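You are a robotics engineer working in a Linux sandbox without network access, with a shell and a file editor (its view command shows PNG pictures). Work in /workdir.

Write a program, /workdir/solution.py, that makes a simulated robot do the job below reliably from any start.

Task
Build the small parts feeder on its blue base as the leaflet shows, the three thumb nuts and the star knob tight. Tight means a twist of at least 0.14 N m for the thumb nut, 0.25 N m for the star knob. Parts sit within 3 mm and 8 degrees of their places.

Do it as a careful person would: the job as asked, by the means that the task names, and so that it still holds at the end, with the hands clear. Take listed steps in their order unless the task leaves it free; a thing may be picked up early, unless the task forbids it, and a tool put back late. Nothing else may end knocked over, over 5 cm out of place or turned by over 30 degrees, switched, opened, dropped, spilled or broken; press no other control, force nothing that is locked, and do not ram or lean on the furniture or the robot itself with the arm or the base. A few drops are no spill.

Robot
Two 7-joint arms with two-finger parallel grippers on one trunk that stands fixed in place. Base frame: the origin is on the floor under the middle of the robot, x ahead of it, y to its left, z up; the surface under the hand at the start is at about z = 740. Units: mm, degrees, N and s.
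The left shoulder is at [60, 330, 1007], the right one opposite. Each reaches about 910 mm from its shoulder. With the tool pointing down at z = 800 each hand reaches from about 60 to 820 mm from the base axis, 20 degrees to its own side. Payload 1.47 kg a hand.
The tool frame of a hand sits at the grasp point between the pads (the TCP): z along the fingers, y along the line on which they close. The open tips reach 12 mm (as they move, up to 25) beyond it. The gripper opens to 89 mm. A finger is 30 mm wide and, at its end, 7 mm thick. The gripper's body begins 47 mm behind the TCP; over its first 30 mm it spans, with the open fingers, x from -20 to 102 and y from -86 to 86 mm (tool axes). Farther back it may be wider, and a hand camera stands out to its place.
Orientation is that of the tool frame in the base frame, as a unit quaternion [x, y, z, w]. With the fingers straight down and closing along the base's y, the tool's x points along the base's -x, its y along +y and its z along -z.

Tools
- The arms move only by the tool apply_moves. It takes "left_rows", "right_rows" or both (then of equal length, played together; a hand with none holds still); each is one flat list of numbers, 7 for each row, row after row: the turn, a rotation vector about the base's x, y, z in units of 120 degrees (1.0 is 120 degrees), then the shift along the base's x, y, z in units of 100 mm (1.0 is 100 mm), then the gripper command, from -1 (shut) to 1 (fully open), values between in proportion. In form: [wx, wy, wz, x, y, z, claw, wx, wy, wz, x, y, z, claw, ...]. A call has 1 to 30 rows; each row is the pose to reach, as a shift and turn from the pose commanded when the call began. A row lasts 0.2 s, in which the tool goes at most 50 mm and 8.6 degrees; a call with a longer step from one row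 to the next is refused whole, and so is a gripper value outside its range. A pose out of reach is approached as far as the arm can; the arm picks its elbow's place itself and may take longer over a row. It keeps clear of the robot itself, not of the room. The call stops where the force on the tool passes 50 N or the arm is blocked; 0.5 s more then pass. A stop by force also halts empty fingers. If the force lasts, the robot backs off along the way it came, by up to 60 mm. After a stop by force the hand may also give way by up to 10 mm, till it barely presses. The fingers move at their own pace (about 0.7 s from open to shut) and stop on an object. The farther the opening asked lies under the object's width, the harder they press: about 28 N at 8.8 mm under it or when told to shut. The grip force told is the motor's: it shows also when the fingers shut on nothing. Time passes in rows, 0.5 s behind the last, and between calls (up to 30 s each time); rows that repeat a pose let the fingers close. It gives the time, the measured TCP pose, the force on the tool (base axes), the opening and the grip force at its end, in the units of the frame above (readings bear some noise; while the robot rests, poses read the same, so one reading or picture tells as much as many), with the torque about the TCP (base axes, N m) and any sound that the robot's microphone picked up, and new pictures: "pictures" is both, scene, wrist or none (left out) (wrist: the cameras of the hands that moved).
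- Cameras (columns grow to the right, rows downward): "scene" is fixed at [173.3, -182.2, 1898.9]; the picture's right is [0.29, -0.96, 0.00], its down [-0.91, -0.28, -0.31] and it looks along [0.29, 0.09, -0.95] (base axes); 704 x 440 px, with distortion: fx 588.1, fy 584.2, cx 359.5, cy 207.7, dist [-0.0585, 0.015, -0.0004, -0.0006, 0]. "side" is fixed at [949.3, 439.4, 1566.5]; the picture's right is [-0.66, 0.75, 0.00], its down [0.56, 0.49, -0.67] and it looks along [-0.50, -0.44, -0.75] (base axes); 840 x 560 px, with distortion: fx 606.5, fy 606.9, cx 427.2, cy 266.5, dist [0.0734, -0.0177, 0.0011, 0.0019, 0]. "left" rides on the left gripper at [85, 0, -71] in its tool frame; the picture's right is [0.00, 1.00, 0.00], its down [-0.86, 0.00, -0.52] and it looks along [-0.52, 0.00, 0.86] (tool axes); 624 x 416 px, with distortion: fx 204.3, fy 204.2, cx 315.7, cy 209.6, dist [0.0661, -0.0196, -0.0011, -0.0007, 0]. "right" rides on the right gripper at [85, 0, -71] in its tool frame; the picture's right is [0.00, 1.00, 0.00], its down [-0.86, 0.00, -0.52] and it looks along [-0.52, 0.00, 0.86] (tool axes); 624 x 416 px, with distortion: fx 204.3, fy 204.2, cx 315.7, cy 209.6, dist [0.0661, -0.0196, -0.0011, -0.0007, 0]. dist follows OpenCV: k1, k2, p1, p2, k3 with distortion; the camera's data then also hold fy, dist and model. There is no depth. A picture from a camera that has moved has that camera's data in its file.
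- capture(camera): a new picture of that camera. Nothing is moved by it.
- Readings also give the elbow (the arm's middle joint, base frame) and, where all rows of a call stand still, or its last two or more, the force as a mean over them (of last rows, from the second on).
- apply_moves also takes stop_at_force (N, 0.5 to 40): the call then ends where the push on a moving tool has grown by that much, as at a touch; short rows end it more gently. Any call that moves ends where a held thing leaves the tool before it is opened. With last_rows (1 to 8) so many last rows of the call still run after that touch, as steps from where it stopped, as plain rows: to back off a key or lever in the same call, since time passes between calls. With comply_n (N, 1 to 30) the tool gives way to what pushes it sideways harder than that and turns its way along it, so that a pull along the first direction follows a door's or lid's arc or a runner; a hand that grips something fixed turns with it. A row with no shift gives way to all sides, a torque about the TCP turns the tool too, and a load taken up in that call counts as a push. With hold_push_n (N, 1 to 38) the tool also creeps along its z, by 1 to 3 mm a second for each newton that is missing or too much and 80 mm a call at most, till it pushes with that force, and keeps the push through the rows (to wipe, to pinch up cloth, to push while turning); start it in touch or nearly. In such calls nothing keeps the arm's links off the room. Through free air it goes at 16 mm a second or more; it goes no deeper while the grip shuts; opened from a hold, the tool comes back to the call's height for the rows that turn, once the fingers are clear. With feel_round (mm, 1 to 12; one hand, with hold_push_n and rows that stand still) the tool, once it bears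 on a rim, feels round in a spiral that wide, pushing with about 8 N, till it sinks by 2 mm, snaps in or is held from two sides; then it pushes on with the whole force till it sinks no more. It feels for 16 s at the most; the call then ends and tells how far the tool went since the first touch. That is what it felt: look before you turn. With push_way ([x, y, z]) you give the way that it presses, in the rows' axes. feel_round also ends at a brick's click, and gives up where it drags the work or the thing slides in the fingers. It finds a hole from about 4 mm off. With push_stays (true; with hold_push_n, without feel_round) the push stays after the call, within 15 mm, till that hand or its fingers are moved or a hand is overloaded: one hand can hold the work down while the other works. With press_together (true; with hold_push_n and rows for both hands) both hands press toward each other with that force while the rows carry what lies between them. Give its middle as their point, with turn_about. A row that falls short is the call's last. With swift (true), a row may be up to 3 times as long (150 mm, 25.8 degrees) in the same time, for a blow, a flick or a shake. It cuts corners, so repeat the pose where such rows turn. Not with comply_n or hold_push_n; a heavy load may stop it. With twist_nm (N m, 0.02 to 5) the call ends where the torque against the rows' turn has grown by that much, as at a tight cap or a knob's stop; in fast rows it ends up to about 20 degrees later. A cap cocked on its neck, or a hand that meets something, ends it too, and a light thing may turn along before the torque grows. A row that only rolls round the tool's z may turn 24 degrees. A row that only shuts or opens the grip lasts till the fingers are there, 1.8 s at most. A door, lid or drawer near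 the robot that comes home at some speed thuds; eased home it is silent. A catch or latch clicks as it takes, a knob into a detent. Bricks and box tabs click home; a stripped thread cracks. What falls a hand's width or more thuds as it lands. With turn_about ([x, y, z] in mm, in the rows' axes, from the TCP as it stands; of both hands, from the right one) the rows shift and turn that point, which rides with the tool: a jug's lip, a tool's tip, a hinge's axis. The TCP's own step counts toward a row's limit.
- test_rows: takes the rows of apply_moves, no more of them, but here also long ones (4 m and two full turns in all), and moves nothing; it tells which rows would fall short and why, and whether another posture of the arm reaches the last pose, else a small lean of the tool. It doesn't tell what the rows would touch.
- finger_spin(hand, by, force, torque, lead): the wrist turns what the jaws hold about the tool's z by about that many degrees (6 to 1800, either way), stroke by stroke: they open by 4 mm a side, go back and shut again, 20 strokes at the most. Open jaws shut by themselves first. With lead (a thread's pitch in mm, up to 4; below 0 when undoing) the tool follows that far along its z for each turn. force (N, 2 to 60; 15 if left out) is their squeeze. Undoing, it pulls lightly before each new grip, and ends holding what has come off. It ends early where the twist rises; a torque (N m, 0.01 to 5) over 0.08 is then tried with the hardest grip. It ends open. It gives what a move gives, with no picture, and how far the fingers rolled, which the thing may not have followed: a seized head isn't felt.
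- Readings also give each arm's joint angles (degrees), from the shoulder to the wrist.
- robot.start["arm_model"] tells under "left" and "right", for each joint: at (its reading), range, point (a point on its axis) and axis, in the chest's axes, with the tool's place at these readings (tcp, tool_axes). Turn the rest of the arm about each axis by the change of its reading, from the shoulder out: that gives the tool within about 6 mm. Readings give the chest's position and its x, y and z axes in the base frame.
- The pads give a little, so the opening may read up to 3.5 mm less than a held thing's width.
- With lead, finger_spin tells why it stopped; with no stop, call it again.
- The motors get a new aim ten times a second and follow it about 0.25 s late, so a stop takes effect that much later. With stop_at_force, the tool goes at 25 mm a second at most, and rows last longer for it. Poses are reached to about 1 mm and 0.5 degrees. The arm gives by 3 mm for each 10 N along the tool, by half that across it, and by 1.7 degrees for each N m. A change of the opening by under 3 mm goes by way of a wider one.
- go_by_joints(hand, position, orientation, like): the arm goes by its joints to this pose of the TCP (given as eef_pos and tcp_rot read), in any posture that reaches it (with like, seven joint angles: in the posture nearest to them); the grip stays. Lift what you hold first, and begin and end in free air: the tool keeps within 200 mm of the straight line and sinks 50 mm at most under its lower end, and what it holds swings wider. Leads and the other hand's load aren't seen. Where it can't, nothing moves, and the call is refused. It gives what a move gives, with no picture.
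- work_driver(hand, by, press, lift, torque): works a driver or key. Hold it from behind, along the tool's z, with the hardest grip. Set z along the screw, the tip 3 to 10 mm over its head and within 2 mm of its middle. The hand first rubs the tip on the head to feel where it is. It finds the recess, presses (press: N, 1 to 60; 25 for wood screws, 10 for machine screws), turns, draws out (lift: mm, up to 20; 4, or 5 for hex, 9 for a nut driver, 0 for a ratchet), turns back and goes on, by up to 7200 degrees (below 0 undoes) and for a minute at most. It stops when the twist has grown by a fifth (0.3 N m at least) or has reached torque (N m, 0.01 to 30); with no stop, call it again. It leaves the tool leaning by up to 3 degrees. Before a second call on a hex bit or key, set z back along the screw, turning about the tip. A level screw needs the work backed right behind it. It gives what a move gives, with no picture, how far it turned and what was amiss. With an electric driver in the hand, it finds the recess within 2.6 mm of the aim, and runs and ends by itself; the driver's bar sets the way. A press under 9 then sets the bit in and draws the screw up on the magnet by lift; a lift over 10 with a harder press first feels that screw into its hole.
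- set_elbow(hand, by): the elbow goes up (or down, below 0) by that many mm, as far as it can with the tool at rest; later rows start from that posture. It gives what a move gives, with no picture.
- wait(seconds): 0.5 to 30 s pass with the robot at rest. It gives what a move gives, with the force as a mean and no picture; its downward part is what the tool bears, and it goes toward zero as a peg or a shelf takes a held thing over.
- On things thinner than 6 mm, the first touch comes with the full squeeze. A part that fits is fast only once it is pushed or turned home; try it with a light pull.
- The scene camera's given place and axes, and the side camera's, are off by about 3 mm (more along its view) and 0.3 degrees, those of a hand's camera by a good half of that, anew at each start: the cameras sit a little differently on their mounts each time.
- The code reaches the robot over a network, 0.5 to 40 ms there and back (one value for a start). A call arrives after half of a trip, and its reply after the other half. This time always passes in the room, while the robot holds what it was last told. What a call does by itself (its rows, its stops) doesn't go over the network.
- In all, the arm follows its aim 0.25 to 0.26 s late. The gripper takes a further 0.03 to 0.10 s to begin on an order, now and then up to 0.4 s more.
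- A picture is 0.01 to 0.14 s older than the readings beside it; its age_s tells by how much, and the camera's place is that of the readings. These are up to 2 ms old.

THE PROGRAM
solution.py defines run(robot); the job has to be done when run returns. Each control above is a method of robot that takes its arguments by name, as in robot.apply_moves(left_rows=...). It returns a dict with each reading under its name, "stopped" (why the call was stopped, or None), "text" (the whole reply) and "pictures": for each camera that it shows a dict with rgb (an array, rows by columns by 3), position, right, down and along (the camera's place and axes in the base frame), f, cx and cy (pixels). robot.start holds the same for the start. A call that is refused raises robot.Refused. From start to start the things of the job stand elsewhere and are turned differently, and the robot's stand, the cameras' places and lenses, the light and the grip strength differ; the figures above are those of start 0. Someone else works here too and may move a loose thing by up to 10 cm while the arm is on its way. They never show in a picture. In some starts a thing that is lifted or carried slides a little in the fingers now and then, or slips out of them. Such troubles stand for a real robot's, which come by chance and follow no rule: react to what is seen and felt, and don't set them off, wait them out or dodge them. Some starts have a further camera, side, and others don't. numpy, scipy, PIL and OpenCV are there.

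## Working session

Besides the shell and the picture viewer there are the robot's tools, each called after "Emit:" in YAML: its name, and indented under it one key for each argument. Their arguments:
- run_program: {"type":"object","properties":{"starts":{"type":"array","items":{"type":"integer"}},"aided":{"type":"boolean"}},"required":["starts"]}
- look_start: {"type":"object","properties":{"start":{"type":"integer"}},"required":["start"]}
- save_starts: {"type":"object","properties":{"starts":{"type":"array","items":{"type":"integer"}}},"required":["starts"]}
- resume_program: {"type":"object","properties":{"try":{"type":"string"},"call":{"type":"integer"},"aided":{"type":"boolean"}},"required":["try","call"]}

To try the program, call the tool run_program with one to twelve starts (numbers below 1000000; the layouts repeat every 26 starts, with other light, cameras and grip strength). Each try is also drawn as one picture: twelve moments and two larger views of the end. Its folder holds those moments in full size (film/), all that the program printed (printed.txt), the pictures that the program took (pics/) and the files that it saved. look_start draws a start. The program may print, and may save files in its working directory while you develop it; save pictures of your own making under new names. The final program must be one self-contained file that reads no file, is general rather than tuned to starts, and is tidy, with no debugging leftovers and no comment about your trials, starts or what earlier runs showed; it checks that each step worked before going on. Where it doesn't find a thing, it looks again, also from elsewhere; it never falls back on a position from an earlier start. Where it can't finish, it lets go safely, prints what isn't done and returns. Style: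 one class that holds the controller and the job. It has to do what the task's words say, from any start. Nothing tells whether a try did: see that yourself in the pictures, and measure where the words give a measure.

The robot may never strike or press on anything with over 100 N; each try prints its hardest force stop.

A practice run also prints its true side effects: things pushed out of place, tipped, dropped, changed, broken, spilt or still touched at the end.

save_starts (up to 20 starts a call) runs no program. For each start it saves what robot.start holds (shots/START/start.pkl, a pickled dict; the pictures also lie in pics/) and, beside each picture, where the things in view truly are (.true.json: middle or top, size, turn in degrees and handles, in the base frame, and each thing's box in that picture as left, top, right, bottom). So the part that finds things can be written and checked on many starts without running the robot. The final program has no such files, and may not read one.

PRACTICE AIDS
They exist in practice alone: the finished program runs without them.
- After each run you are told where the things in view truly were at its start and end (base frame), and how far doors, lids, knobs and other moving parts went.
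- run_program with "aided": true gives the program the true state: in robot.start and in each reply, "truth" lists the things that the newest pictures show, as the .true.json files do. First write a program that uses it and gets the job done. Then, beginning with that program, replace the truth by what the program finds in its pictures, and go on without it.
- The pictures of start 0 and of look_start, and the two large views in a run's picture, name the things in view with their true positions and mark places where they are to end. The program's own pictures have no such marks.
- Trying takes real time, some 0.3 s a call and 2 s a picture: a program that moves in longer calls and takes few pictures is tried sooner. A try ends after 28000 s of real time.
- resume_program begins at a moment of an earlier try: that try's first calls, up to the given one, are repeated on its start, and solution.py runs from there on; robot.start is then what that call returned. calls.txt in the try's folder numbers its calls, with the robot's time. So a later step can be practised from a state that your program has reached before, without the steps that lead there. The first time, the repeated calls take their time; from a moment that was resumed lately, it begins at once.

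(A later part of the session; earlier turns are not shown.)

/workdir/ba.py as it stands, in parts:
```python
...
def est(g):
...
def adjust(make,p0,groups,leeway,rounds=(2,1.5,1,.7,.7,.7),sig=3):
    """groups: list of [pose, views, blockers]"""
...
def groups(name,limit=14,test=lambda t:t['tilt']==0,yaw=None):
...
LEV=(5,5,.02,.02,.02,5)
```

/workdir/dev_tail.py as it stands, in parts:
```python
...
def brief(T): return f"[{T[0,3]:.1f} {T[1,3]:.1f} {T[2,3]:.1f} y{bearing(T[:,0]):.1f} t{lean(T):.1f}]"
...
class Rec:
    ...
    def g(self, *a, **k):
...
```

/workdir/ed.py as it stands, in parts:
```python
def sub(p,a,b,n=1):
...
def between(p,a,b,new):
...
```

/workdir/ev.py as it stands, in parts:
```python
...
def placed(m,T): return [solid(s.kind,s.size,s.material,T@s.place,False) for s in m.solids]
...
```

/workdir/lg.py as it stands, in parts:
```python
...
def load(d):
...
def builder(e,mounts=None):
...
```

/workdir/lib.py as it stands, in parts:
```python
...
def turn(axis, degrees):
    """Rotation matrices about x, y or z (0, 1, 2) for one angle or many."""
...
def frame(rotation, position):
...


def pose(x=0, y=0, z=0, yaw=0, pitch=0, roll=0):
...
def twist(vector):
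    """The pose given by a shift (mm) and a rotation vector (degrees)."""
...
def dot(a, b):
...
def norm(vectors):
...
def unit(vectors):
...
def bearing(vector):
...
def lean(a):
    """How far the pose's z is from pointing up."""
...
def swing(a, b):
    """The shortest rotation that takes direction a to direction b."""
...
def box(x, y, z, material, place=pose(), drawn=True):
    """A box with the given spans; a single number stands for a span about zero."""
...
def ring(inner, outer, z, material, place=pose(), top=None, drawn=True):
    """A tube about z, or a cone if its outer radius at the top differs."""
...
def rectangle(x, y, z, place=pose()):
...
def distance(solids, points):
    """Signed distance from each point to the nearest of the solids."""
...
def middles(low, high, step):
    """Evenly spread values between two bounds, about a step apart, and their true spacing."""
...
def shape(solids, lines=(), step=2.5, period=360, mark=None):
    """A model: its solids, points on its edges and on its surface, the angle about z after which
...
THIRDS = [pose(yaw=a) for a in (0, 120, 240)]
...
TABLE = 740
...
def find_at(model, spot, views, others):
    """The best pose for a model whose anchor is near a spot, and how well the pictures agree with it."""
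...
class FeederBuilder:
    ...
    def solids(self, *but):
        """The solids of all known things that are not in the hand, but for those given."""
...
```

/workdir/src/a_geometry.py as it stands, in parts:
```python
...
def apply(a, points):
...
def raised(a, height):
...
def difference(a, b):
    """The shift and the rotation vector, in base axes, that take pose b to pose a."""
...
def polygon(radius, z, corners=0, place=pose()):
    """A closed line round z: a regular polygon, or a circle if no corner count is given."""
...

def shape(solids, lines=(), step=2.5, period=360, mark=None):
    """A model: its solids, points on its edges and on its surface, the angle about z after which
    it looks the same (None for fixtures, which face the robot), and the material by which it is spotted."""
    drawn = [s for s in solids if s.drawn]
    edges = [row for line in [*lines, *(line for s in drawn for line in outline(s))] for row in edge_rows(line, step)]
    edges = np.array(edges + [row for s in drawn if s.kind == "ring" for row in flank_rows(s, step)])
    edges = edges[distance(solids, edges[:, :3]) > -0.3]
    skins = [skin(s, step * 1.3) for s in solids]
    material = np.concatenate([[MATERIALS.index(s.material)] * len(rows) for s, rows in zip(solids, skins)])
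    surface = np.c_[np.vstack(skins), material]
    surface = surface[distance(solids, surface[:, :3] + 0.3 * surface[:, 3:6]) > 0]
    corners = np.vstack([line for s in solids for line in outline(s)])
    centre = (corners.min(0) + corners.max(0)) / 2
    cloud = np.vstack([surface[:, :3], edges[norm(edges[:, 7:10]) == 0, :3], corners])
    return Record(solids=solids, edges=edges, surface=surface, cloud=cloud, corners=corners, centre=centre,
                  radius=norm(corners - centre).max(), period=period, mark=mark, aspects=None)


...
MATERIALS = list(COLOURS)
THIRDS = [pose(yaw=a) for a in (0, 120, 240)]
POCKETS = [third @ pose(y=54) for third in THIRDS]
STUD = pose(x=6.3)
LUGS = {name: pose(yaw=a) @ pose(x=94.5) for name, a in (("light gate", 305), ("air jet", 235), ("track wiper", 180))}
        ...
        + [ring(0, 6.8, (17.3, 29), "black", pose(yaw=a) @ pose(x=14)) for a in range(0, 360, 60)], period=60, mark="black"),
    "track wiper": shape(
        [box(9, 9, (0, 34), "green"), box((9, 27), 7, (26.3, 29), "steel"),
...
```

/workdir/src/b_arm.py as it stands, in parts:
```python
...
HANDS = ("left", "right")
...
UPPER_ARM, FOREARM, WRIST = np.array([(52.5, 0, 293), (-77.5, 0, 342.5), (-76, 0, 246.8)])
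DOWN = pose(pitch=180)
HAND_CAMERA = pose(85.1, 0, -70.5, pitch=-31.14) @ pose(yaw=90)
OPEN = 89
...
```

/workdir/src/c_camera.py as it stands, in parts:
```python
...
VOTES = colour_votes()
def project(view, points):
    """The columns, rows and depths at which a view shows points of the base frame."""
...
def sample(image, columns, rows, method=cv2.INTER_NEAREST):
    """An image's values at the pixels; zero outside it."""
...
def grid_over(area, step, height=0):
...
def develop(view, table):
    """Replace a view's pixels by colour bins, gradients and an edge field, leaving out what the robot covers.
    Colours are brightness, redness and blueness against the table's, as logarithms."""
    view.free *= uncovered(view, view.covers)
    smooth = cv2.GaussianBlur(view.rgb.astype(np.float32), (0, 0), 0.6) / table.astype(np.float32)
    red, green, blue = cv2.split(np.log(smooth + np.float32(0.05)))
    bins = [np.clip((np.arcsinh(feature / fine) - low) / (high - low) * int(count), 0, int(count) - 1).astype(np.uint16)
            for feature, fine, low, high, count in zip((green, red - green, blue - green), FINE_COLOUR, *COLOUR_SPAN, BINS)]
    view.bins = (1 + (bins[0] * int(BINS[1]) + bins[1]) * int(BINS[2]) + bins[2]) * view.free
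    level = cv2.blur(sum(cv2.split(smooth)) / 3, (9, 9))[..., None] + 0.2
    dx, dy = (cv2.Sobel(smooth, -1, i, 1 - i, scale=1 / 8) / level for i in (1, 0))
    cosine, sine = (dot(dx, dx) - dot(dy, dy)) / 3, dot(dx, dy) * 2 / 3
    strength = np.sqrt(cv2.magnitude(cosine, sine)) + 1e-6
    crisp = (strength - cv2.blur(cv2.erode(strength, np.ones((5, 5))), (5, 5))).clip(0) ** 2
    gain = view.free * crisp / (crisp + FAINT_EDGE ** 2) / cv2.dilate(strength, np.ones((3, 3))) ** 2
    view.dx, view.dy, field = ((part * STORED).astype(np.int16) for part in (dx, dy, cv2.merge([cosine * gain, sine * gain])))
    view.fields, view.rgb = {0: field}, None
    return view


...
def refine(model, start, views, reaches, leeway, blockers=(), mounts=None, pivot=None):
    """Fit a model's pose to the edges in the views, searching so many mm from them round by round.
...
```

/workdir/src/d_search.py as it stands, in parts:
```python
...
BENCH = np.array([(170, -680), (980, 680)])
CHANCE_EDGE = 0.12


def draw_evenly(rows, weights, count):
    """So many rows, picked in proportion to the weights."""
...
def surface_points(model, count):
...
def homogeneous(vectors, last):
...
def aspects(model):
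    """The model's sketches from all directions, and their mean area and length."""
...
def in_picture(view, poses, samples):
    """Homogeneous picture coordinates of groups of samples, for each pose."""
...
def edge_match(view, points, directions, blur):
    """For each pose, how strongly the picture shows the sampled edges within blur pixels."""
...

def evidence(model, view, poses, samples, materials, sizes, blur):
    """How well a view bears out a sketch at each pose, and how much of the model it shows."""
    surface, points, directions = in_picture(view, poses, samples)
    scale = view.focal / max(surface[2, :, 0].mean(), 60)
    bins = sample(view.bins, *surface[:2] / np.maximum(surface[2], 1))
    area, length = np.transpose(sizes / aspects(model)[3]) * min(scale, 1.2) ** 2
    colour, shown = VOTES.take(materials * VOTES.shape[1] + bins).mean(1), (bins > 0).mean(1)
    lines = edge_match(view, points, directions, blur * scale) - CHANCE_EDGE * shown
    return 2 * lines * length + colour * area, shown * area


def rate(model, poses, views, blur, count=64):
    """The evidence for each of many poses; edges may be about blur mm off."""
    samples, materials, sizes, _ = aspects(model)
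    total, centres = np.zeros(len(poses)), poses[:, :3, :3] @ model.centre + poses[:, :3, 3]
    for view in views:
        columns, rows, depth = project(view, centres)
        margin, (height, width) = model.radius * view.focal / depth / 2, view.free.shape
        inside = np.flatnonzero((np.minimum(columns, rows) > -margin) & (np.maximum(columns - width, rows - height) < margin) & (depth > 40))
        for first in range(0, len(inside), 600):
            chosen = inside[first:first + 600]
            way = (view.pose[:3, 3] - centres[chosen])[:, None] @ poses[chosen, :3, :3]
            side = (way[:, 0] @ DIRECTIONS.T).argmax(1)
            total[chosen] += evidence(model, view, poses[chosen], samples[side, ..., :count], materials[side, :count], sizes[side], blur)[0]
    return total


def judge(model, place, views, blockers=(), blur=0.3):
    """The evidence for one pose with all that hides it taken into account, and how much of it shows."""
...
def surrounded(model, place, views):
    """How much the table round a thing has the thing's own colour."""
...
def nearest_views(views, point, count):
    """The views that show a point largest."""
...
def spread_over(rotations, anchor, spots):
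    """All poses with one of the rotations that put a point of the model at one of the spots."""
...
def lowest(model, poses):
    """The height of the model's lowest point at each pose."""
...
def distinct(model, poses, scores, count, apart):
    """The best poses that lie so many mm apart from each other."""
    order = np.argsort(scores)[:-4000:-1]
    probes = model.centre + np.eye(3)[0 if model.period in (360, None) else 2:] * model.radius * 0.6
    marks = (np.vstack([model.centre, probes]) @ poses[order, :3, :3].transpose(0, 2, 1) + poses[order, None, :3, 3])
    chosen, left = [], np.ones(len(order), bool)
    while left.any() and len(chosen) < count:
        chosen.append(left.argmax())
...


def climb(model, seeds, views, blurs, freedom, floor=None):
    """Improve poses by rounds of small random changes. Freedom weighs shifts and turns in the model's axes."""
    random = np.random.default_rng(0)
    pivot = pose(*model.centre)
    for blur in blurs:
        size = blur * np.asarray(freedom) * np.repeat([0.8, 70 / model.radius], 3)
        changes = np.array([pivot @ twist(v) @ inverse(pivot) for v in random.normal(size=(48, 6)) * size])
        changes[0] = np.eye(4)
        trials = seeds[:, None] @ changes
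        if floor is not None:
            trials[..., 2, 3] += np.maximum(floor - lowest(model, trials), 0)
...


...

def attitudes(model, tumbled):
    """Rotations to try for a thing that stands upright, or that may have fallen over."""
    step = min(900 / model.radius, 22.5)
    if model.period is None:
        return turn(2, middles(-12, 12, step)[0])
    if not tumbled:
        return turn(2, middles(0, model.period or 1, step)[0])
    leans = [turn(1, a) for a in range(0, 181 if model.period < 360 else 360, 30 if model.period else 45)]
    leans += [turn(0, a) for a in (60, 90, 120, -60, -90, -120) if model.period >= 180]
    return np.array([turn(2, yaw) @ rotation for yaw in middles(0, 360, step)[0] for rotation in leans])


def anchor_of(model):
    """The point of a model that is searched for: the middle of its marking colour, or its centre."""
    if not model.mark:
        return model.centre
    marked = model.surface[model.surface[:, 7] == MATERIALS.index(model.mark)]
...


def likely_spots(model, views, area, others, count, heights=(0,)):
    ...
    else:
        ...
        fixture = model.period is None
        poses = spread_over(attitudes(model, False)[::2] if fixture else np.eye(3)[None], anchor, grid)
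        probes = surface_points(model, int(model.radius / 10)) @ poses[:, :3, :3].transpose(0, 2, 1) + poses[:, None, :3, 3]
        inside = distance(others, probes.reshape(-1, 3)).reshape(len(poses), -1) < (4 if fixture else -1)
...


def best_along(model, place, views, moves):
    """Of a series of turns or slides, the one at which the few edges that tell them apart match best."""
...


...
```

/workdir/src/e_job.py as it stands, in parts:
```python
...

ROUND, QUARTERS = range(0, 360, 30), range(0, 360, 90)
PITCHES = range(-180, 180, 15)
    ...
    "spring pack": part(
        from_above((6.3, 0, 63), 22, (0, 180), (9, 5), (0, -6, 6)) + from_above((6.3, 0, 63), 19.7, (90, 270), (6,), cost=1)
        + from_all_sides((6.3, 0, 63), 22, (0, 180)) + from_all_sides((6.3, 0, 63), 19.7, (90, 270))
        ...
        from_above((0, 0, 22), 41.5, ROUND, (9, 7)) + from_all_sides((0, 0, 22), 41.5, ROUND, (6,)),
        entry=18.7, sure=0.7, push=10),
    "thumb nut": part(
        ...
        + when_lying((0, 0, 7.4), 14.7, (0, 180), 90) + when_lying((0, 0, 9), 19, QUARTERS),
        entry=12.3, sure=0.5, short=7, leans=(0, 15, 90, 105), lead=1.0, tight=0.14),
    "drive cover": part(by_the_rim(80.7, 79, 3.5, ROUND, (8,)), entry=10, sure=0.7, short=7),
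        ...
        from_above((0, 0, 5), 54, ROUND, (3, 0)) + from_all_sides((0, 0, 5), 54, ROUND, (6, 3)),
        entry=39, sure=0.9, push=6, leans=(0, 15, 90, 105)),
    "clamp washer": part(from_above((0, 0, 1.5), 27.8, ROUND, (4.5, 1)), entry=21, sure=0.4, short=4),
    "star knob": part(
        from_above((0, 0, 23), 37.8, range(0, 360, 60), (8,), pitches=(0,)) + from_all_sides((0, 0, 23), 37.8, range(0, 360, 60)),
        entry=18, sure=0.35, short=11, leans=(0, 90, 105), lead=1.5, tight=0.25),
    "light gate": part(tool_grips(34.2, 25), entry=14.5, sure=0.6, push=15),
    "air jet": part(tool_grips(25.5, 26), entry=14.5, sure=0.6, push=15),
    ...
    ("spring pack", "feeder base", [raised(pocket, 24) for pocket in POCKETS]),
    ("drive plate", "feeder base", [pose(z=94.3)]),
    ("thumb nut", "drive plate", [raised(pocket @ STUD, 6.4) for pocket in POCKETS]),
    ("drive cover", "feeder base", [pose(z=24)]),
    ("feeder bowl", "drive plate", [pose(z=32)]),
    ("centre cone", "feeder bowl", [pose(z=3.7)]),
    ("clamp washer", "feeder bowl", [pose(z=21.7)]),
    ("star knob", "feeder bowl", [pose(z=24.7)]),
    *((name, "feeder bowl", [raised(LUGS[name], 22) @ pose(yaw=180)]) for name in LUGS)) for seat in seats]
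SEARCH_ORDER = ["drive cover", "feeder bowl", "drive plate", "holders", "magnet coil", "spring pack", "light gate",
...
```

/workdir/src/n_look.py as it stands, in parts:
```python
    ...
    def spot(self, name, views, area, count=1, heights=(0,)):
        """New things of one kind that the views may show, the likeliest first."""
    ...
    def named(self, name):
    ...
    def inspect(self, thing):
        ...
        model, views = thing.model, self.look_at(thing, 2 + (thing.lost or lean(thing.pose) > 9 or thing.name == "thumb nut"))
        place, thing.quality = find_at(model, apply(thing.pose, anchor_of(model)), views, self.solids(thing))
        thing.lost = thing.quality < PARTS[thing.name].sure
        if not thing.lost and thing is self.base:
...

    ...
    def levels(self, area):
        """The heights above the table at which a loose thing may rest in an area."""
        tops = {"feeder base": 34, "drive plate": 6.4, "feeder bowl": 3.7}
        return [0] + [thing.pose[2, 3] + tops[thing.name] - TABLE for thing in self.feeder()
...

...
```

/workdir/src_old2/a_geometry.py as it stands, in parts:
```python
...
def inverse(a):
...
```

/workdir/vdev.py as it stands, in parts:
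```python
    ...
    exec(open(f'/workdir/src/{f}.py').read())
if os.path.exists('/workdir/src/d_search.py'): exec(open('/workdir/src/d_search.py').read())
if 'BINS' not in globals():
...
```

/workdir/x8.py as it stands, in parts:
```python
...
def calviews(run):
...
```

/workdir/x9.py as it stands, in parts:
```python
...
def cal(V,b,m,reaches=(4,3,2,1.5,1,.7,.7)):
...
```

```bash
cd /workdir; export OMP_NUM_THREADS=1 OPENBLAS_NUM_THREADS=1; cp -r src src_old3; cat > x7.py <<'E'
from ba import *
from x9 import calviews,cal
def base(R,z0,z1,r,H,tx,ty,tz0,tz1,cx,cy,px,py,pr,po,zb):
    return shape([ring(0,R,(z0,z1),"teal"),ring(0,r,(zb,H),"teal"),ring(0,r-.5,(z1,zb+.1),"teal",drawn=False),box(tx,(ty,-85),(tz0,tz1),"yellow"),ring(0,70,(0,z0),"black",drawn=False)],
      [rectangle(cx,cy,H)]+[rectangle(px,py,H,t@pose(po,pr)) for t in THIRDS],step=4)
p=dict(R=86,z0=8.4,z1=23.5,r=77.8,H=34,tx=19.5,ty=-92.7,tz0=8.4,tz1=21.9,cx=23.4,cy=19.5,px=17.3,py=12.3,pr=54,po=0,zb=23.6)
S=[calviews(f'011_start{k}') for k in(0,2,4,7,12,13,14)]
for it in range(3):
    m=base(**p);G=[]
    for V,b,P in S:
        b.base.pose=P;P,M=cal(V,b,m,(3,2,1.5,1,1,.7,.7));G.append([P,V,[]])
    p=adjust(base,p,G,(5,5,.02,.3,.3,5),rounds=(1,.7),sig=1.5)
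print([brief(g[0]) for g in G])
def coil(a,b,h0,c,d,h1,e,f,h2,g,k,H): return shape([box(a,b,(0,h0),"black"),box(c,d,(h0,h1),"copper"),box(e,f,(h1,h2),"black"),box(g,k,(h2,H),"black")],step=3)
adjust(coil,dict(a=22,b=18,h0=11.8,c=17.2,d=13.5,h1=51.4,e=19.2,f=16,h2=53,g=13.3,k=10,H=66),groups('magnet coil'),LEV,sig=1.5)
def cover(a,b,H): return shape([ring(a,b,(0,H),"pale")],step=5)
adjust(cover,dict(a=79.2,b=82.2,H=87.8),groups('drive cover'),LEV,sig=1.5)
E
time python3 x7.py
```

```text
w 0.39 rms 0.25 R=86.00(0.02) z0=8.47(0.17) z1=23.33(0.07) r=77.83(0.02) H=33.98(0.03) tx=19.55(0.12) ty=-92.75(0.07) tz0=9.01(0.57) tz1=21.95(0.16) cx=23.28(0.06) cy=19.37(0.06) px=17.21(0.05) py=12.18(0.04) pr=54.05(0.04) po=-0.01(0.08) zb=24.05(0.18)
w 0.40 rms 0.25 R=86.00(0.02) z0=8.49(0.17) z1=23.30(0.07) r=77.84(0.02) H=33.94(0.03) tx=19.59(0.11) ty=-92.75(0.07) tz0=9.30(0.56) tz1=21.95(0.16) cx=23.21(0.06) cy=19.30(0.05) px=17.14(0.05) py=12.11(0.04) pr=54.07(0.04) po=0.01(0.08) zb=24.24(0.17)
w 0.39 rms 0.25 R=86.00(0.02) z0=8.52(0.17) z1=23.29(0.07) r=77.85(0.02) H=33.91(0.03) tx=19.61(0.11) ty=-92.74(0.07) tz0=9.45(0.57) tz1=21.96(0.16) cx=23.15(0.06) cy=19.25(0.06) px=17.08(0.05) py=12.05(0.04) pr=54.07(0.04) po=0.03(0.07) zb=24.34(0.17)
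['[532.0 -64.0 740.0 y3.2 t0.1]', '[459.9 -79.8 740.0 y-90.0 t0.1]', '[459.9 -129.8 740.0 y-90.0 t0.0]', '[505.6 -26.0 740.0 y-89.3 t0.3]', '[460.2 -80.0 740.0 y-90.0 t0.2]', '[535.1 20.8 740.0 y-174.1 t0.2]', '[459.9 -30.1 740.0 y-89.9 t0.3]']
w 0.31 rms 0.26 a=21.54(0.08) b=17.59(0.07) h0=13.25(0.29) c=17.19(0.13) d=13.01(0.12) h1=53.82(0.14) e=18.90(0.05) f=15.88(0.05) h2=53.91(0.13) g=12.97(0.20) k=9.88(0.07) H=66.13(0.17)
w 0.33 rms 0.32 a=79.22(0.03) b=82.00(0.03) H=88.25(0.05)
real	0m44.974s
user	0m45.067s
sys	0m1.507s
```

```bash
cd /workdir; cat ed.py; cat > e1.py <<'E'
from ed import *
g='src/a_geometry.py'
between(g,'def shape(solids','    drawn = [s for','''def shape(solids, lines=(), step=2.5, period=360, mark=None, holes=(), rests=(0,)):
    """A model: its solids, points on its edges and on its surface, the angle about z after which it looks
    the same (None for fixtures, which face the robot), the material by which it is spotted, the poses and
    radii of its dark holes, and the pitches at which it may rest on a level surface."""
''')
sub(g,"period=period, mark=mark, aspects=None)","period=period, mark=mark, holes=holes, rests=rests, aspects=None)")
between(g,'STUD = pose(x=6.3)','    "track wiper": shape(','''STUD = pose(x=7.2)
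LUGS = {name: pose(yaw=a) @ pose(x=95) for name, a in (("light gate", 305), ("air jet", 235), ("track wiper", 180))}
LEAVES = pose(x=-1.5, z=34.6, pitch=20.5)
OUTLET = pose(yaw=10.5)
SHAPES = {
    "feeder base": shape(
        [ring(0, 86, (8, 22.9), "teal"), ring(0, 77.8, (22.9, 33.5), "teal"),
         box(19.6, (-92.7, -85), (8.5, 21.5), "yellow"), ring(0, 70, (0, 8), "black", drawn=False)],
        [rectangle(23.2, 19.3, 33.5)] + [rectangle(17.1, 12.1, 33.5, p) for p in POCKETS], step=5),
    "magnet coil": shape(
        [box(21.7, 17.7, (0, 12.3), "black"), box(17.2, 13.2, (12.3, 52), "copper"),
         box(19, 16, (52, 53.4), "black"), box(13, 10, (53.4, 65.7), "black")], step=3.5, period=180, mark="copper"),
    "spring pack": shape(
        [box(15.9, 10.9, (0, 16), "steel"), box(9.8, 10.9, (56.2, 70), "steel", STUD),
         ring(0, 2.9, (70, 88.8), "steel", STUD), box((2, 3.6), 10.1, 25, "olive", LEAVES),
         box((-3.6, -2), 10.1, 25, "olive", LEAVES)], step=3.5, mark="olive"),
    "drive plate": shape(
        [ring(0, 71.6, (0, 7), "steel"), ring(0, 21, (7, 34.1), "steel"),
         ring(0, 12, (34.1, 38.3), "steel", drawn=False), ring(0, 4.9, (38.3, 74.5), "steel")],
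        [polygon(14, 38.3, 6)] + [polygon(3.4, 7, place=p @ STUD) for p in POCKETS], step=5, period=120,
        holes=[(raised(p @ STUD, 7), 3.4) for p in POCKETS]),
    "thumb nut": shape(
        [ring(3, 9.55, (3.9, 14.8), "brass"), ring(3, 5.6, (0, 3.9), "brass")], step=1.8, period=0, mark="brass",
        holes=[(pose(z=14.8), 3), (DOWN, 3)], rests=(0, 43, 90, 180)),
    "drive cover": shape([ring(79.2, 82, (0, 87.8), "pale")], step=6, period=0),
    "feeder bowl": shape(
        [ring(77.8, 81, (0, 44.1), "steel", drawn=False), ring(13.5, 77.8, (0, 4.2), "steel", drawn=False),
         box((79, 113), 8.3, (34.5, 43.5), "steel", OUTLET)]
        + [box((-15, 10), 9, (21, 23.7), "steel", lug) for lug in LUGS.values()]
        + [box(4, 4, (23.7, 36.2), "steel", lug) for lug in LUGS.values()]
        + [box(2.5, 2.5, (36.2, 40), "steel", lug, drawn=False) for lug in LUGS.values()]
        + [box((66, 78), 14, (0, 4 + (a - 50) / 11), "steel", pose(yaw=a), drawn=False) for a in range(60, 380, 20)],
        [polygon(77.8, 44.1), polygon(81, 44.1), polygon(81, 0), polygon(14.4, 4.2, 6)]
        + [rectangle(2.5, 2.5, 40, lug) for lug in LUGS.values()], step=5),
    "centre cone": shape(
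        [ring(0, 27.1, (0, 9.3), "white"), ring(5.3, 27.1, (9.3, 18), "white", top=14.6)], step=3, period=0, mark="white",
        rests=(0, 90, 145, 180)),
    "clamp washer": shape([ring(5.7, 13.9, (0, 3), "steel")], step=2, period=0),
    "star knob": shape(
        [ring(0, 9.6, (0, 17.3), "black"), ring(0, 15.5, (17.3, 29.3), "black", drawn=False)]
        + [ring(0, 6.8, (17.3, 29.3), "black", pose(yaw=a) @ pose(x=14)) for a in range(0, 360, 60)], period=60, mark="black"),
''')
sub(g,'THIRDS = [pose','DOWN = pose(pitch=180)\nTHIRDS = [pose')
sub('src/b_arm.py','DOWN = pose(pitch=180)\n','')
j='src/e_job.py'
s=open(j).read().replace('(6.3, 0, 63)','(7.2, 0, 63)').replace('19.7, (90','20, (90');open(j,'w').write(s)
sub(j,'[pose(z=94.3)]','[pose(z=94)]');sub(j,'STUD, 6.4)','STUD, 7)');sub(j,'[pose(z=32)]','[pose(z=34)]')
sub(j,'[pose(z=3.7)]','[pose(z=4)]');sub(j,'[pose(z=21.7)]','[pose(z=22)]');sub(j,'[pose(z=24.7)]','[pose(z=25)]');sub(j,'raised(LUGS[name], 22)','raised(LUGS[name], 24)')
sub(j,'entry=18.7','entry=19');sub(j,'entry=12.3','entry=12');sub(j,'entry=39','entry=37');sub(j,'entry=21','entry=19');sub(j,'entry=18,','entry=16,')
s=open(j).read().replace('entry=14.5','entry=16');open(j,'w').write(s)
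sub('src/n_look.py','"drive plate": 6.4, "feeder bowl": 3.7','"drive plate": 7, "feeder bowl": 4')
E
python3 e1.py; python3 build.py; cat > x7.py <<'E'
from lg import *
from x9 import calviews,cal
import ba
# recalibrate mounts of the logged runs with the new base model
M={}
for k in(0,2,4,7,12,13,14,19):
    run=f'011_start{k}';V,b,P=calviews(run);m=SHAPES['feeder base']
    for v in V: v.pose=v.given
    b.base.pose,q=find_at(m,apply(b.base.pose,m.centre),V,[])
    P,M[run]=cal(V,b,m,(4,3,2,1.5,1,1,.7,.7));print(run,round(q,2),brief(P),*[difference(M[run][h],np.eye(4)).round(2) for h in HANDS])
pickle.dump(M,open('v/mounts.pkl','wb'))
E
python3 x7.py
```

```text
def sub(p,a,b,n=1):
    s=open(p).read();assert s.count(a)>=1,(p,a);open(p,'w').write(s.replace(a,b) if n==0 else s.replace(a,b,n))
def between(p,a,b,new):
    s=open(p).read();i=s.index(a);j=s.index(b,i) if b else len(s);open(p,'w').write(s[:i]+new+s[j:])
1840 lines
011_start0 1.64 [532.0 -64.0 740.0 y3.1 t0.1] [-0.41  1.51 -1.97  0.12 -0.1  -0.  ] [-0.51 -0.29 -1.51  0.1   0.06  0.01]
011_start2 1.52 [459.9 -79.8 740.0 y-90.0 t0.1] [0.1  1.33 0.83 0.02 0.07 0.01] [ 0.15  1.03  0.27 -0.05  0.23  0.01]
011_start4 1.53 [459.9 -129.8 740.0 y-90.0 t0.1] [-0.5   0.71 -1.97  0.06  0.15 -0.01] [-0.13 -1.62 -0.85  0.04  0.02  0.15]
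011_start7 1.15 [505.5 -26.0 740.0 y-89.0 t0.2] [ 2.43 -0.3  -3.11  0.13  0.21  0.01] [-0.03  1.32 -1.6  -0.16  0.07 -0.02]
011_start12 1.73 [460.2 -79.9 740.0 y-90.0 t0.1] [-0.24  0.25  1.43  0.02  0.04 -0.09] [-0.53 -0.42  1.48 -0.2  -0.05  0.06]
011_start13 1.52 [535.1 20.8 740.0 y65.9 t0.2] [ 0.81 -0.57 -1.18 -0.06  0.09  0.1 ] [ 0.41 -0.4  -0.53 -0.1   0.01  0.01]
011_start14 1.49 [459.9 -30.1 740.0 y-89.9 t0.2] [ 0.7  -0.38  0.85 -0.18  0.06  0.06] [-0.66  0.61  1.64 -0.09  0.05 -0.05]
011_start19 1.21 [667.8 -97.3 740.0 y17.8 t0.1] [ 1.2   0.66 -0.83  0.21  0.12  0.06] [-1.17  2.12  2.05 -0.05  0.1   0.12]
```

```bash
cd /workdir; cat > e1.py <<'E'
from ed import *
c='src/c_camera.py'
sub(c,'''    level = cv2.blur(sum(cv2.split(smooth)) / 3, (9, 9))[..., None] + 0.2
''','''    light = sum(cv2.split(smooth)) / 3
    level = cv2.blur(light, (9, 9))[..., None] + 0.2
''')
sub(c,"    view.fields, view.rgb = {0: field}, None","    view.fields, view.light, view.rgb = {0: field}, (120 * light).clip(0, 255).astype(np.uint8) * view.free, None")
sub(c,"by colour bins, gradients and an edge field","by colour bins, light, gradients and an edge field")
d='src/d_search.py'
between(d,'def evidence(','def rate(','''def placed(poses, points):
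    """Points of a model at each of many poses."""
    return points @ poses[:, :3, :3].transpose(0, 2, 1) + poses[:, None, :3, 3]


def hole_match(model, view, poses):
    """For each pose, how much darker than their rims those of the model's holes look that face the camera."""
    total = 0
    for place, radius in model.holes:
        points = placed(poses, np.vstack([place[:3, 3], polygon(1.7 * radius, 0, 8, place)[1:]]))
        light = sample(view.light, *project(view, points)[:2], cv2.INTER_LINEAR) + 15.0
        contrast = np.tanh(3 * np.log(np.sort(light[:, 1:])[:, 1] / light[:, 0])).clip(-0.2) * (light.min(1) > 15)
        facing = dot(poses[:, :3, :3] @ place[:3, 2], unit(view.pose[:3, 3] - points[:, 0]))
        total += contrast * (2 * facing).clip(0, 1) / len(model.holes)
    return total


def evidence(model, view, poses, samples, materials, sizes, blur):
    """How well a view bears out a sketch at each pose, and how much of the model it shows."""
    surface, points, directions = in_picture(view, poses, samples)
    scale = view.focal / max(surface[2, :, 0].mean(), 60)
    bins = sample(view.bins, *surface[:2] / np.maximum(surface[2], 1))
    area, length = np.transpose(sizes / aspects(model)[3]) * min(scale, 1.2) ** 2
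    colour, shown = VOTES.take(materials * VOTES.shape[1] + bins).mean(1), (bins > 0).mean(1)
    lines = edge_match(view, points, directions, blur * scale) - CHANCE_EDGE * shown
    holes = hole_match(model, view, poses) if blur < 2.5 else 0
    return 2 * lines * length + (colour + holes) * area, shown * area


''')
sub(d,"marks = (np.vstack([model.centre, probes]) @ poses[order, :3, :3].transpose(0, 2, 1) + poses[order, None, :3, 3])","marks = placed(poses[order], np.vstack([model.centre, probes]))")
sub(d,"probes = surface_points(model, int(model.radius / 10)) @ poses[:, :3, :3].transpose(0, 2, 1) + poses[:, None, :3, 3]","probes = placed(poses, surface_points(model, int(model.radius / 10)))")
between(d,'def climb(','        if floor is not None','''def climb(model, seeds, views, blurs, freedom, floor=None):
    """Improve poses by rounds of small random changes. Freedom weighs shifts and turns in the base's axes."""
    random = np.random.default_rng(0)
    for blur in blurs:
        size = blur * np.asarray(freedom) * np.repeat([0.8, 70 / model.radius], 3)
        changes = np.array([np.eye(4)] + [twist(vector) for vector in random.normal(size=(47, 6)) * size])
        centres = placed(seeds, model.centre[None])
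        trials = changes @ seeds[:, None]
        trials[..., :3, 3] += centres - (changes[:, :3, :3] @ centres[..., None])[..., 0]
''')
between(d,'def attitudes(','def anchor_of','''def attitudes(model, tumbled):
    """Rotations to try for a thing that rests on a level surface, or for one that may lean or lie any way."""
    step = min(900 / model.radius, 22.5)
    if model.period is None:
        return turn(2, middles(-12, 12, step)[0])
    if not tumbled:
        return np.vstack([turn(2, middles(0, 360 if pitch % 180 else model.period or 1, step)[0]) @ turn(1, pitch)
                          for pitch in model.rests])
    if not model.mark:
        return np.array([turn(2, yaw) @ turn(1, pitch) for yaw in ROUND for pitch in (5, 12, 20)])
    leans = [turn(1, a) for a in range(0, 181 if model.period < 360 else 360, 30 if model.period else 45)]
    leans += [turn(0, a) for a in (60, 90, 120, -60, -90, -120) if model.period >= 180]
    return np.array([turn(2, yaw) @ rotation for yaw in middles(0, 360, step)[0] for rotation in leans])


''')
sub(d,"CHANCE_EDGE = 0.12\n","CHANCE_EDGE = 0.12\nROUND = range(0, 360, 30)\n")
sub('src/e_job.py',"ROUND, QUARTERS = range(0, 360, 30), range(0, 360, 90)","QUARTERS = range(0, 360, 90)")
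between(d,'def best_along(',None,'''def best_along(model, place, views, moves, count):
    """Of a series of turns or slides, those at which the few features that tell them apart match best."""
    edges, surface = model.edges, model.surface
    way = unit(apply(inverse(moves[0]) @ moves[1], edges[:, :3]) - edges[:, :3])
    edges = draw_evenly(edges, edges[:, 6] * (np.abs(dot(way, edges[:, 3:6])) < 0.9) * (norm(edges[:, 7:10]) == 0), 150)
    boxes = [s for s in model.solids if s.kind == "box" and s.drawn]
    surface = surface[(surface[:, 5] > 0.9) & (distance(boxes, surface[:, :3]) < 0.1)]
    samples = np.array([homogeneous(edges[:, :3], 1), homogeneous(edges[:, 3:6], 0)])
    poses, total = place @ np.array(moves), 0
    for view in views:
        scale = view.focal / norm(view.pose[:3, 3] - apply(place, model.centre))
        match = edge_match(view, *in_picture(view, poses, samples), scale * model.radius ** 0.5 / 8) + hole_match(model, view, poses)
        if len(surface) and model.period:
            bins = sample(view.bins, *project(view, placed(poses, surface[:, :3]))[:2])
            match += 0.3 * VOTES[surface[:, 7].astype(int), bins].mean(1)
        total += min(scale, 1.2) ** 2 * match
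    return distinct(model, poses, total, count, 8)


def off_rest(model, place):
    """How far a pose leans from the nearest pitch at which the model can rest."""
    return min((lean(place) - pitch for pitch in model.rests), key=abs)


def polish(model, place, views, blockers, tumbled):
    """Refine a loose thing's pose, and set it at a resting pitch if it is near one."""
    reaches = (12, 8, 6, 4) * (model.period is None) + (3, 2, 1.5, 1, 0.7)
    if tumbled:
        place = refine(model, place, views, reaches, (8, 8, 8, 15, 15, 0.01 if model.period == 0 else 15), blockers)
    if abs(off_rest(model, place)) > min(9, 200 / model.radius):
        return place
    pitch = lean(place) - off_rest(model, place)
    rotation = swing(place[:3, 2], turn(2, bearing(place[:3, 2])) @ turn(1, pitch)[:, 2]) @ place[:3, :3]
    place = frame(rotation, apply(place, model.centre)) @ pose(*-model.centre)
    leeway = (8, 8, 0.3 if model.period is None else 8, 0.3, 0.3, 0.01 if model.period == 0 and abs(rotation[2, 2]) > 0.99 else 15)
    return refine(model, place, views, reaches, leeway, blockers, pivot=frame(rotation.T, model.centre))


def doubt(model, place, others):
    """What speaks against a pose by itself: it floats, lies inside the table, or leans where it could rest."""
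    points = apply(place, model.corners)
    low = points[:, 2].min()
    feet = points[points[:, 2] < low + 1.5]
    gap = max(TABLE - low, 0)
    while gap < 9 and low - gap > TABLE + 0.5 and distance(others, feet - (0, 0, gap)).min() > 0.5:
        gap += 0.5
    leaning = (abs(off_rest(model, place)) > 2) * (0.05 if len(model.rests) == 1 else 0.25)
    return 0.06 * max(gap - 1, 0) + leaning + 0.1 * (lean(place) > 120 and model.period > 0)


def candidates(model, spot, views, others, tumbled):
    """A few refined poses that match well with the model's anchor near a spot."""
    anchor, step, small = anchor_of(model), np.clip(model.radius / 7, 4, 12), model.radius < 60
    window = np.outer((-1, 1), (1, 1)) * step * (1 + (model.radius > 35))
    heights = np.arange(-2, 4) * step if tumbled and not small else (0,)
    poses = spread_over(attitudes(model, tumbled), anchor, spot + np.vstack([grid_over(window, step, z).reshape(-1, 3) for z in heights]))
    poses[:, 2, 3] += (TABLE - lowest(model, poses)).clip(0)
    count = 3 if tumbled else 1 + len(model.rests)
    seeds = distinct(model, poses, rate(model, poses, views, step * 0.5, 24), 5 * count, step * 1.2)
    freedom = (1, 1, small or tumbled, tumbled, tumbled, 1)
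    seeds, scores = climb(model, seeds, views, step * np.array([0.5, 0.4, 0.3, 0.2]), freedom, TABLE - 1)
    places = [polish(model, seed, views, others, tumbled) for seed in distinct(model, seeds, scores, count, 3)]
    if model.period is None:
        for way in ((0, 1), (1, 0)):
            slides = [pose(*np.multiply(way, length)) for length in range(-200, 200, 2)]
            places += [polish(model, best_along(model, place, views, slides, 1)[0], views, others, False) for place in places[-2:]]
    elif model.mark:
        flip = pose(*anchor, roll=180) @ pose(*-anchor)
        places += [polish(model, place @ flip, views, others, tumbled) for place in places[:2] if tumbled or len(model.rests) > 1]
    elif model.period:
        turns = [pose(yaw=angle) for angle in range(model.period)]
        places += [polish(model, turned, views, others, tumbled)
                   for place, count in zip(places, (3, 1)) for turned in best_along(model, place, views, turns, count)]
    return places


def find_at(model, spot, views, others, last=None):
    """The best pose for a model whose anchor is near a spot, and how well the pictures agree with it.
    Given its last known pose, this is tried too, and even a large part is allowed to lean."""
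    views = nearest_views(views, spot, 7 if model.period is not None else 16)
    places = candidates(model, spot, views, others, False)
    if model.mark or last is not None:
        places += candidates(model, spot, views, others, True)
    if last is not None:
        places.append(polish(model, last, views, others, abs(off_rest(model, last)) > 2))
    ratings = np.array([judge(model, place, views, others) for place in places])
    doubts = np.array([doubt(model, place, others) for place in places])
    best = np.argmax(ratings[:, 0] - doubts * ratings[:, 1].max())
    total, shown = ratings[best]
    return places[best], total / (shown + 0.3) - doubts[best] - surrounded(model, places[best], views)
''')
sub(d,"attitudes(model, False)[::2] if fixture","attitudes(model, False)[::2] if fixture")
sub('src/n_look.py',"views, self.solids(thing))\n        thing.lost = thing.quality","views, self.solids(thing), thing.pose)\n        thing.lost = thing.quality")
E
python3 e1.py; python3 build.py; cat > ei.py <<'E'
# evaluate close inspection on logged groups: ei.py name [indices]
from ba import *
M=pickle.load(open('v/mounts.pkl','rb'))
def setup(g,name):
    b=builder(g['es'][-1]);V=[view(e,M.get(g['run'])) for e in g['es']]
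    eye=V[0].pose;p=est(g)[:3,3]
    th=min(b.named(name),key=lambda x:norm(x.pose[:3,3]-p)) ;return b,V,th
def error(name,P,t):
    m=SHAPES[name];c=apply(P,m.centre)-t['centre'];dy=0
    yaw=t['yaw']+180*(name in LUGS)
    if t['tilt']<20 and m.period: dy=(bearing(P[:,0])-yaw+m.period/2)%m.period-m.period/2
    return c,lean(P)-t['tilt'],dy
if __name__=='__main__':
  for name in sys.argv[1].split(','):
    name=next(n for n in SHAPES if n.endswith(name));m=SHAPES[name]
    G=pickle.load(open(f'v/close_{name.split()[1]}.pkl','rb'));good=[];c0=time.process_time();Q=[]
    for k,g in enumerate(G):
        if len(sys.argv)>2 and str(k) not in sys.argv[2:]: continue
        if name in('spring pack','magnet coil') and 'start19' in g['run'] and k%6 and len(sys.argv)==2: continue
        b,V,th=setup(g,name)
        if th.pose[2,3]>800 and name=='thumb nut' and 'start4' in g['run']: continue
        P,q=find_at(m,apply(th.pose,anchor_of(m)),V,b.solids(th),th.pose)
        T=[t for e in g['es'] for t in e['r'].get('truth') or [] if t['name'].endswith(name)]
        t=min(T,key=lambda t:norm(apply(P,m.centre)-t['centre']));c,dt,dy=error(name,P,t)
        if norm(c)>2.5 or abs(dt)>4 or abs(dy)>3 or len(sys.argv)>2: print('  ',k,g['run'][4:],f'q{q:.2f}',brief(P),c.round(1),'truth t',t['tilt'],'y',t['yaw'],'from',round(norm(apply(th.pose,m.centre)-t['centre'])))
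        else: good.append([*c,dt,dy]);Q.append(q)
    if good: print(name,len(good),'mean',np.mean(good,0),'sd',np.std(good,0),'q',np.percentile(Q,[0,10,50]),f'{(time.process_time()-c0)/len(G):.1f}s')
E
export OMP_NUM_THREADS=1 OPENBLAS_NUM_THREADS=1; (python3 ei.py nut,cone > o1.txt 2>&1 &  python3 ei.py plate,bowl,cover,washer,jet > o2.txt 2>&1; wait); cat o1.txt o2.txt
```

```text
1884 lines
   7 start0 q-1.04 [608.8 -410.2 749.2 y179.4 t90.0] [-20.8   1.6   1.2] truth t 180 y 99.0 from 32
   10 start0 q0.56 [645.5 -412.1 741.4 y-20.2 t43.0] [-5.7  2.2 -0.2] truth t 0 y 70.0 from 20
   27 start2 q-0.68 [284.8 245.9 758.8 y60.5 t90.0] [ -6.  -11.   11.8] truth t 0 y -27.0 from 30
   38 start4 q-0.96 [394.4 94.0 749.0 y27.7 t90.0] [-12.5 -61.2 -69. ] truth t 31 y 17.0 from 88
   39 start4 q1.49 [229.5 67.8 756.5 y-10.5 t180.0] [-0.5 -0.2  2.1] truth t 0 y -129.0 from 3
   41 start7 q1.16 [559.2 -31.5 860.4 y84.7 t179.9] [0.2 0.5 5. ] truth t 0 y 91.0 from 3
   46 start7 q-1.17 [312.0 -393.4 766.8 y88.4 t90.0] [-2.2 16.2 19.8] truth t 0 y -81.0 from 30
   48 start7 q1.45 [473.1 -70.0 860.5 y162.2 t179.9] [0.1 0.  5.1] truth t 0 y -17.0 from 3
   56 start13 q-1.09 [486.0 438.6 752.6 y130.2 t90.0] [ -6.2 -13.5   2.6] truth t 90 y 1.0 from 27
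   65 start19 q0.25 [586.8 -89.3 756.2 y-169.9 t90.0] [ 88.4 -18.6   1.2] truth t 0 y 0.0 from 89
thumb nut 70 mean [0.03 0.11 0.24 0.01 0.  ] sd [0.31 0.37 0.56 0.01 0.  ] q [0.98 1.21 1.58] 1.7s
   1 start0 q-0.52 [535.8 -59.2 912.0 y14.2 t90.0] [  95.6 -171.5  163. ] truth t 0 y 73.0 from 261
centre cone 18 mean [-0.25 -0.    0.28  0.04  0.  ] sd [0.4  0.35 0.29 0.02 0.  ] q [0.94 1.53 1.65] 1.2s
drive plate 14 mean [-0.08  0.02 -0.12  0.11  0.13] sd [0.29 0.21 0.5  0.08 0.24] q [0.97 2.09 2.35] 1.2s
   3 start2 q1.19 [580.5 -469.1 740.0 y6.6 t0.1] [6.9 1.3 0.1] truth t 0 y -58.0 from 1
   4 start2 q1.11 [580.7 -469.4 740.2 y73.5 t0.1] [8.6 7.8 0.2] truth t 0 y -58.0 from 12
   9 start2 q1.23 [583.2 -467.4 740.0 y-4.4 t0.0] [5.6 0.2 0. ] truth t 0 y -59.0 from 1
   14 start7 q0.83 [515.5 -27.0 867.5 y-87.5 t0.2] [-1.3 -1.  -2.4] truth t 11 y -88.0 from 42
   15 start7 q0.64 [507.3 -30.7 840.9 y44.8 t0.1] [  1.6  -1.5 -29. ] truth t 11 y -88.0 from 31
   16 start7 q0.63 [513.0 -23.2 867.0 y-62.9 t14.4] [ 2.2 -2.6 -4.1] truth t 11 y -88.0 from 29
   17 start7 q0.80 [499.1 -28.2 840.3 y-81.3 t0.1] [  5.7   0.3 -27.7] truth t 12 y -81.0 from 36
   18 start7 q0.69 [500.5 -31.9 840.5 y138.7 t0.2] [  3.9  13.5 -28.4] truth t 9 y -83.0 from 29
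   19 start7 q0.76 [499.6 -38.1 856.6 y-84.5 t8.9] [ -1.   -5.  -12.7] truth t 9 y -81.0 from 27
   20 start7 q0.65 [495.7 -40.6 851.9 y46.0 t3.8] [  7.4   2.1 -16.5] truth t 11 y -80.0 from 31
   21 start7 q0.74 [507.3 -19.6 861.1 y-81.6 t15.8] [  2.4   1.8 -11.3] truth t 8 y -79.0 from 31
   22 start7 q1.20 [505.3 -27.2 868.0 y-156.0 t0.2] [-0.2  6.9  0.1] truth t 0 y -86.0 from 26
   23 start7 q0.71 [499.9 -27.7 842.6 y-89.3 t11.1] [  4.3   1.7 -25.8] truth t 11 y -90.0 from 33
   24 start7 q0.90 [501.4 -22.2 842.2 y-96.6 t0.2] [ -0.2  -6.3 -27.7] truth t 11 y -98.0 from 29
   25 start7 q0.81 [492.2 -24.8 853.4 y-95.2 t11.6] [ -3.3   3.5 -16.4] truth t 11 y -94.0 from 29
   26 start12 q1.11 [490.6 -516.9 740.2 y108.4 t0.2] [ 2.3 11.4  0.2] truth t 0 y -24.0 from 1
   28 start12 q1.29 [492.4 -516.6 740.3 y45.8 t0.1] [5.7 5.6 0.3] truth t 0 y -24.0 from 1
   38 start13 q1.22 [611.8 -368.1 740.1 y52.5 t0.1] [10.2  4.8  0.1] truth t 0 y -72.0 from 1
   42 start14 q1.19 [544.0 -393.3 740.4 y81.3 t0.3] [ 6.7 -3.2  0.4] truth t 0 y 151.0 from 1
   45 start14 q1.11 [543.5 -396.9 740.3 y81.1 t0.4] [ 6.1 -3.7  0.4] truth t 0 y 151.0 from 2
feeder bowl 26 mean [ 0.24 -0.2   0.16  0.14 -0.09] sd [0.37 0.28 0.17 0.08 0.35] q [1.18 1.32 1.38] 2.1s
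   3 start7 q-0.82 [700.0 334.1 741.0 y7.3 t0.0] [159.   24.1   0.9] truth t 0 y -129.0 from 138
drive cover 8 mean [-0.11 -0.12  0.12  0.22  0.  ] sd [0.44 0.22 0.17 0.05 0.  ] q [1.34 1.4  1.53] 1.2s
clamp washer 3 mean [-0.32  0.19 -0.9   0.03  0.  ] sd [0.18 0.09 0.17 0.01 0.  ] q [0.67 0.73 0.96] 1.0s
air jet 5 mean [ 0.09 -0.18 -0.55  0.04  0.9 ] sd [0.03 0.17 0.28 0.01 0.57] q [1.3  1.31 1.33] 1.2s
```

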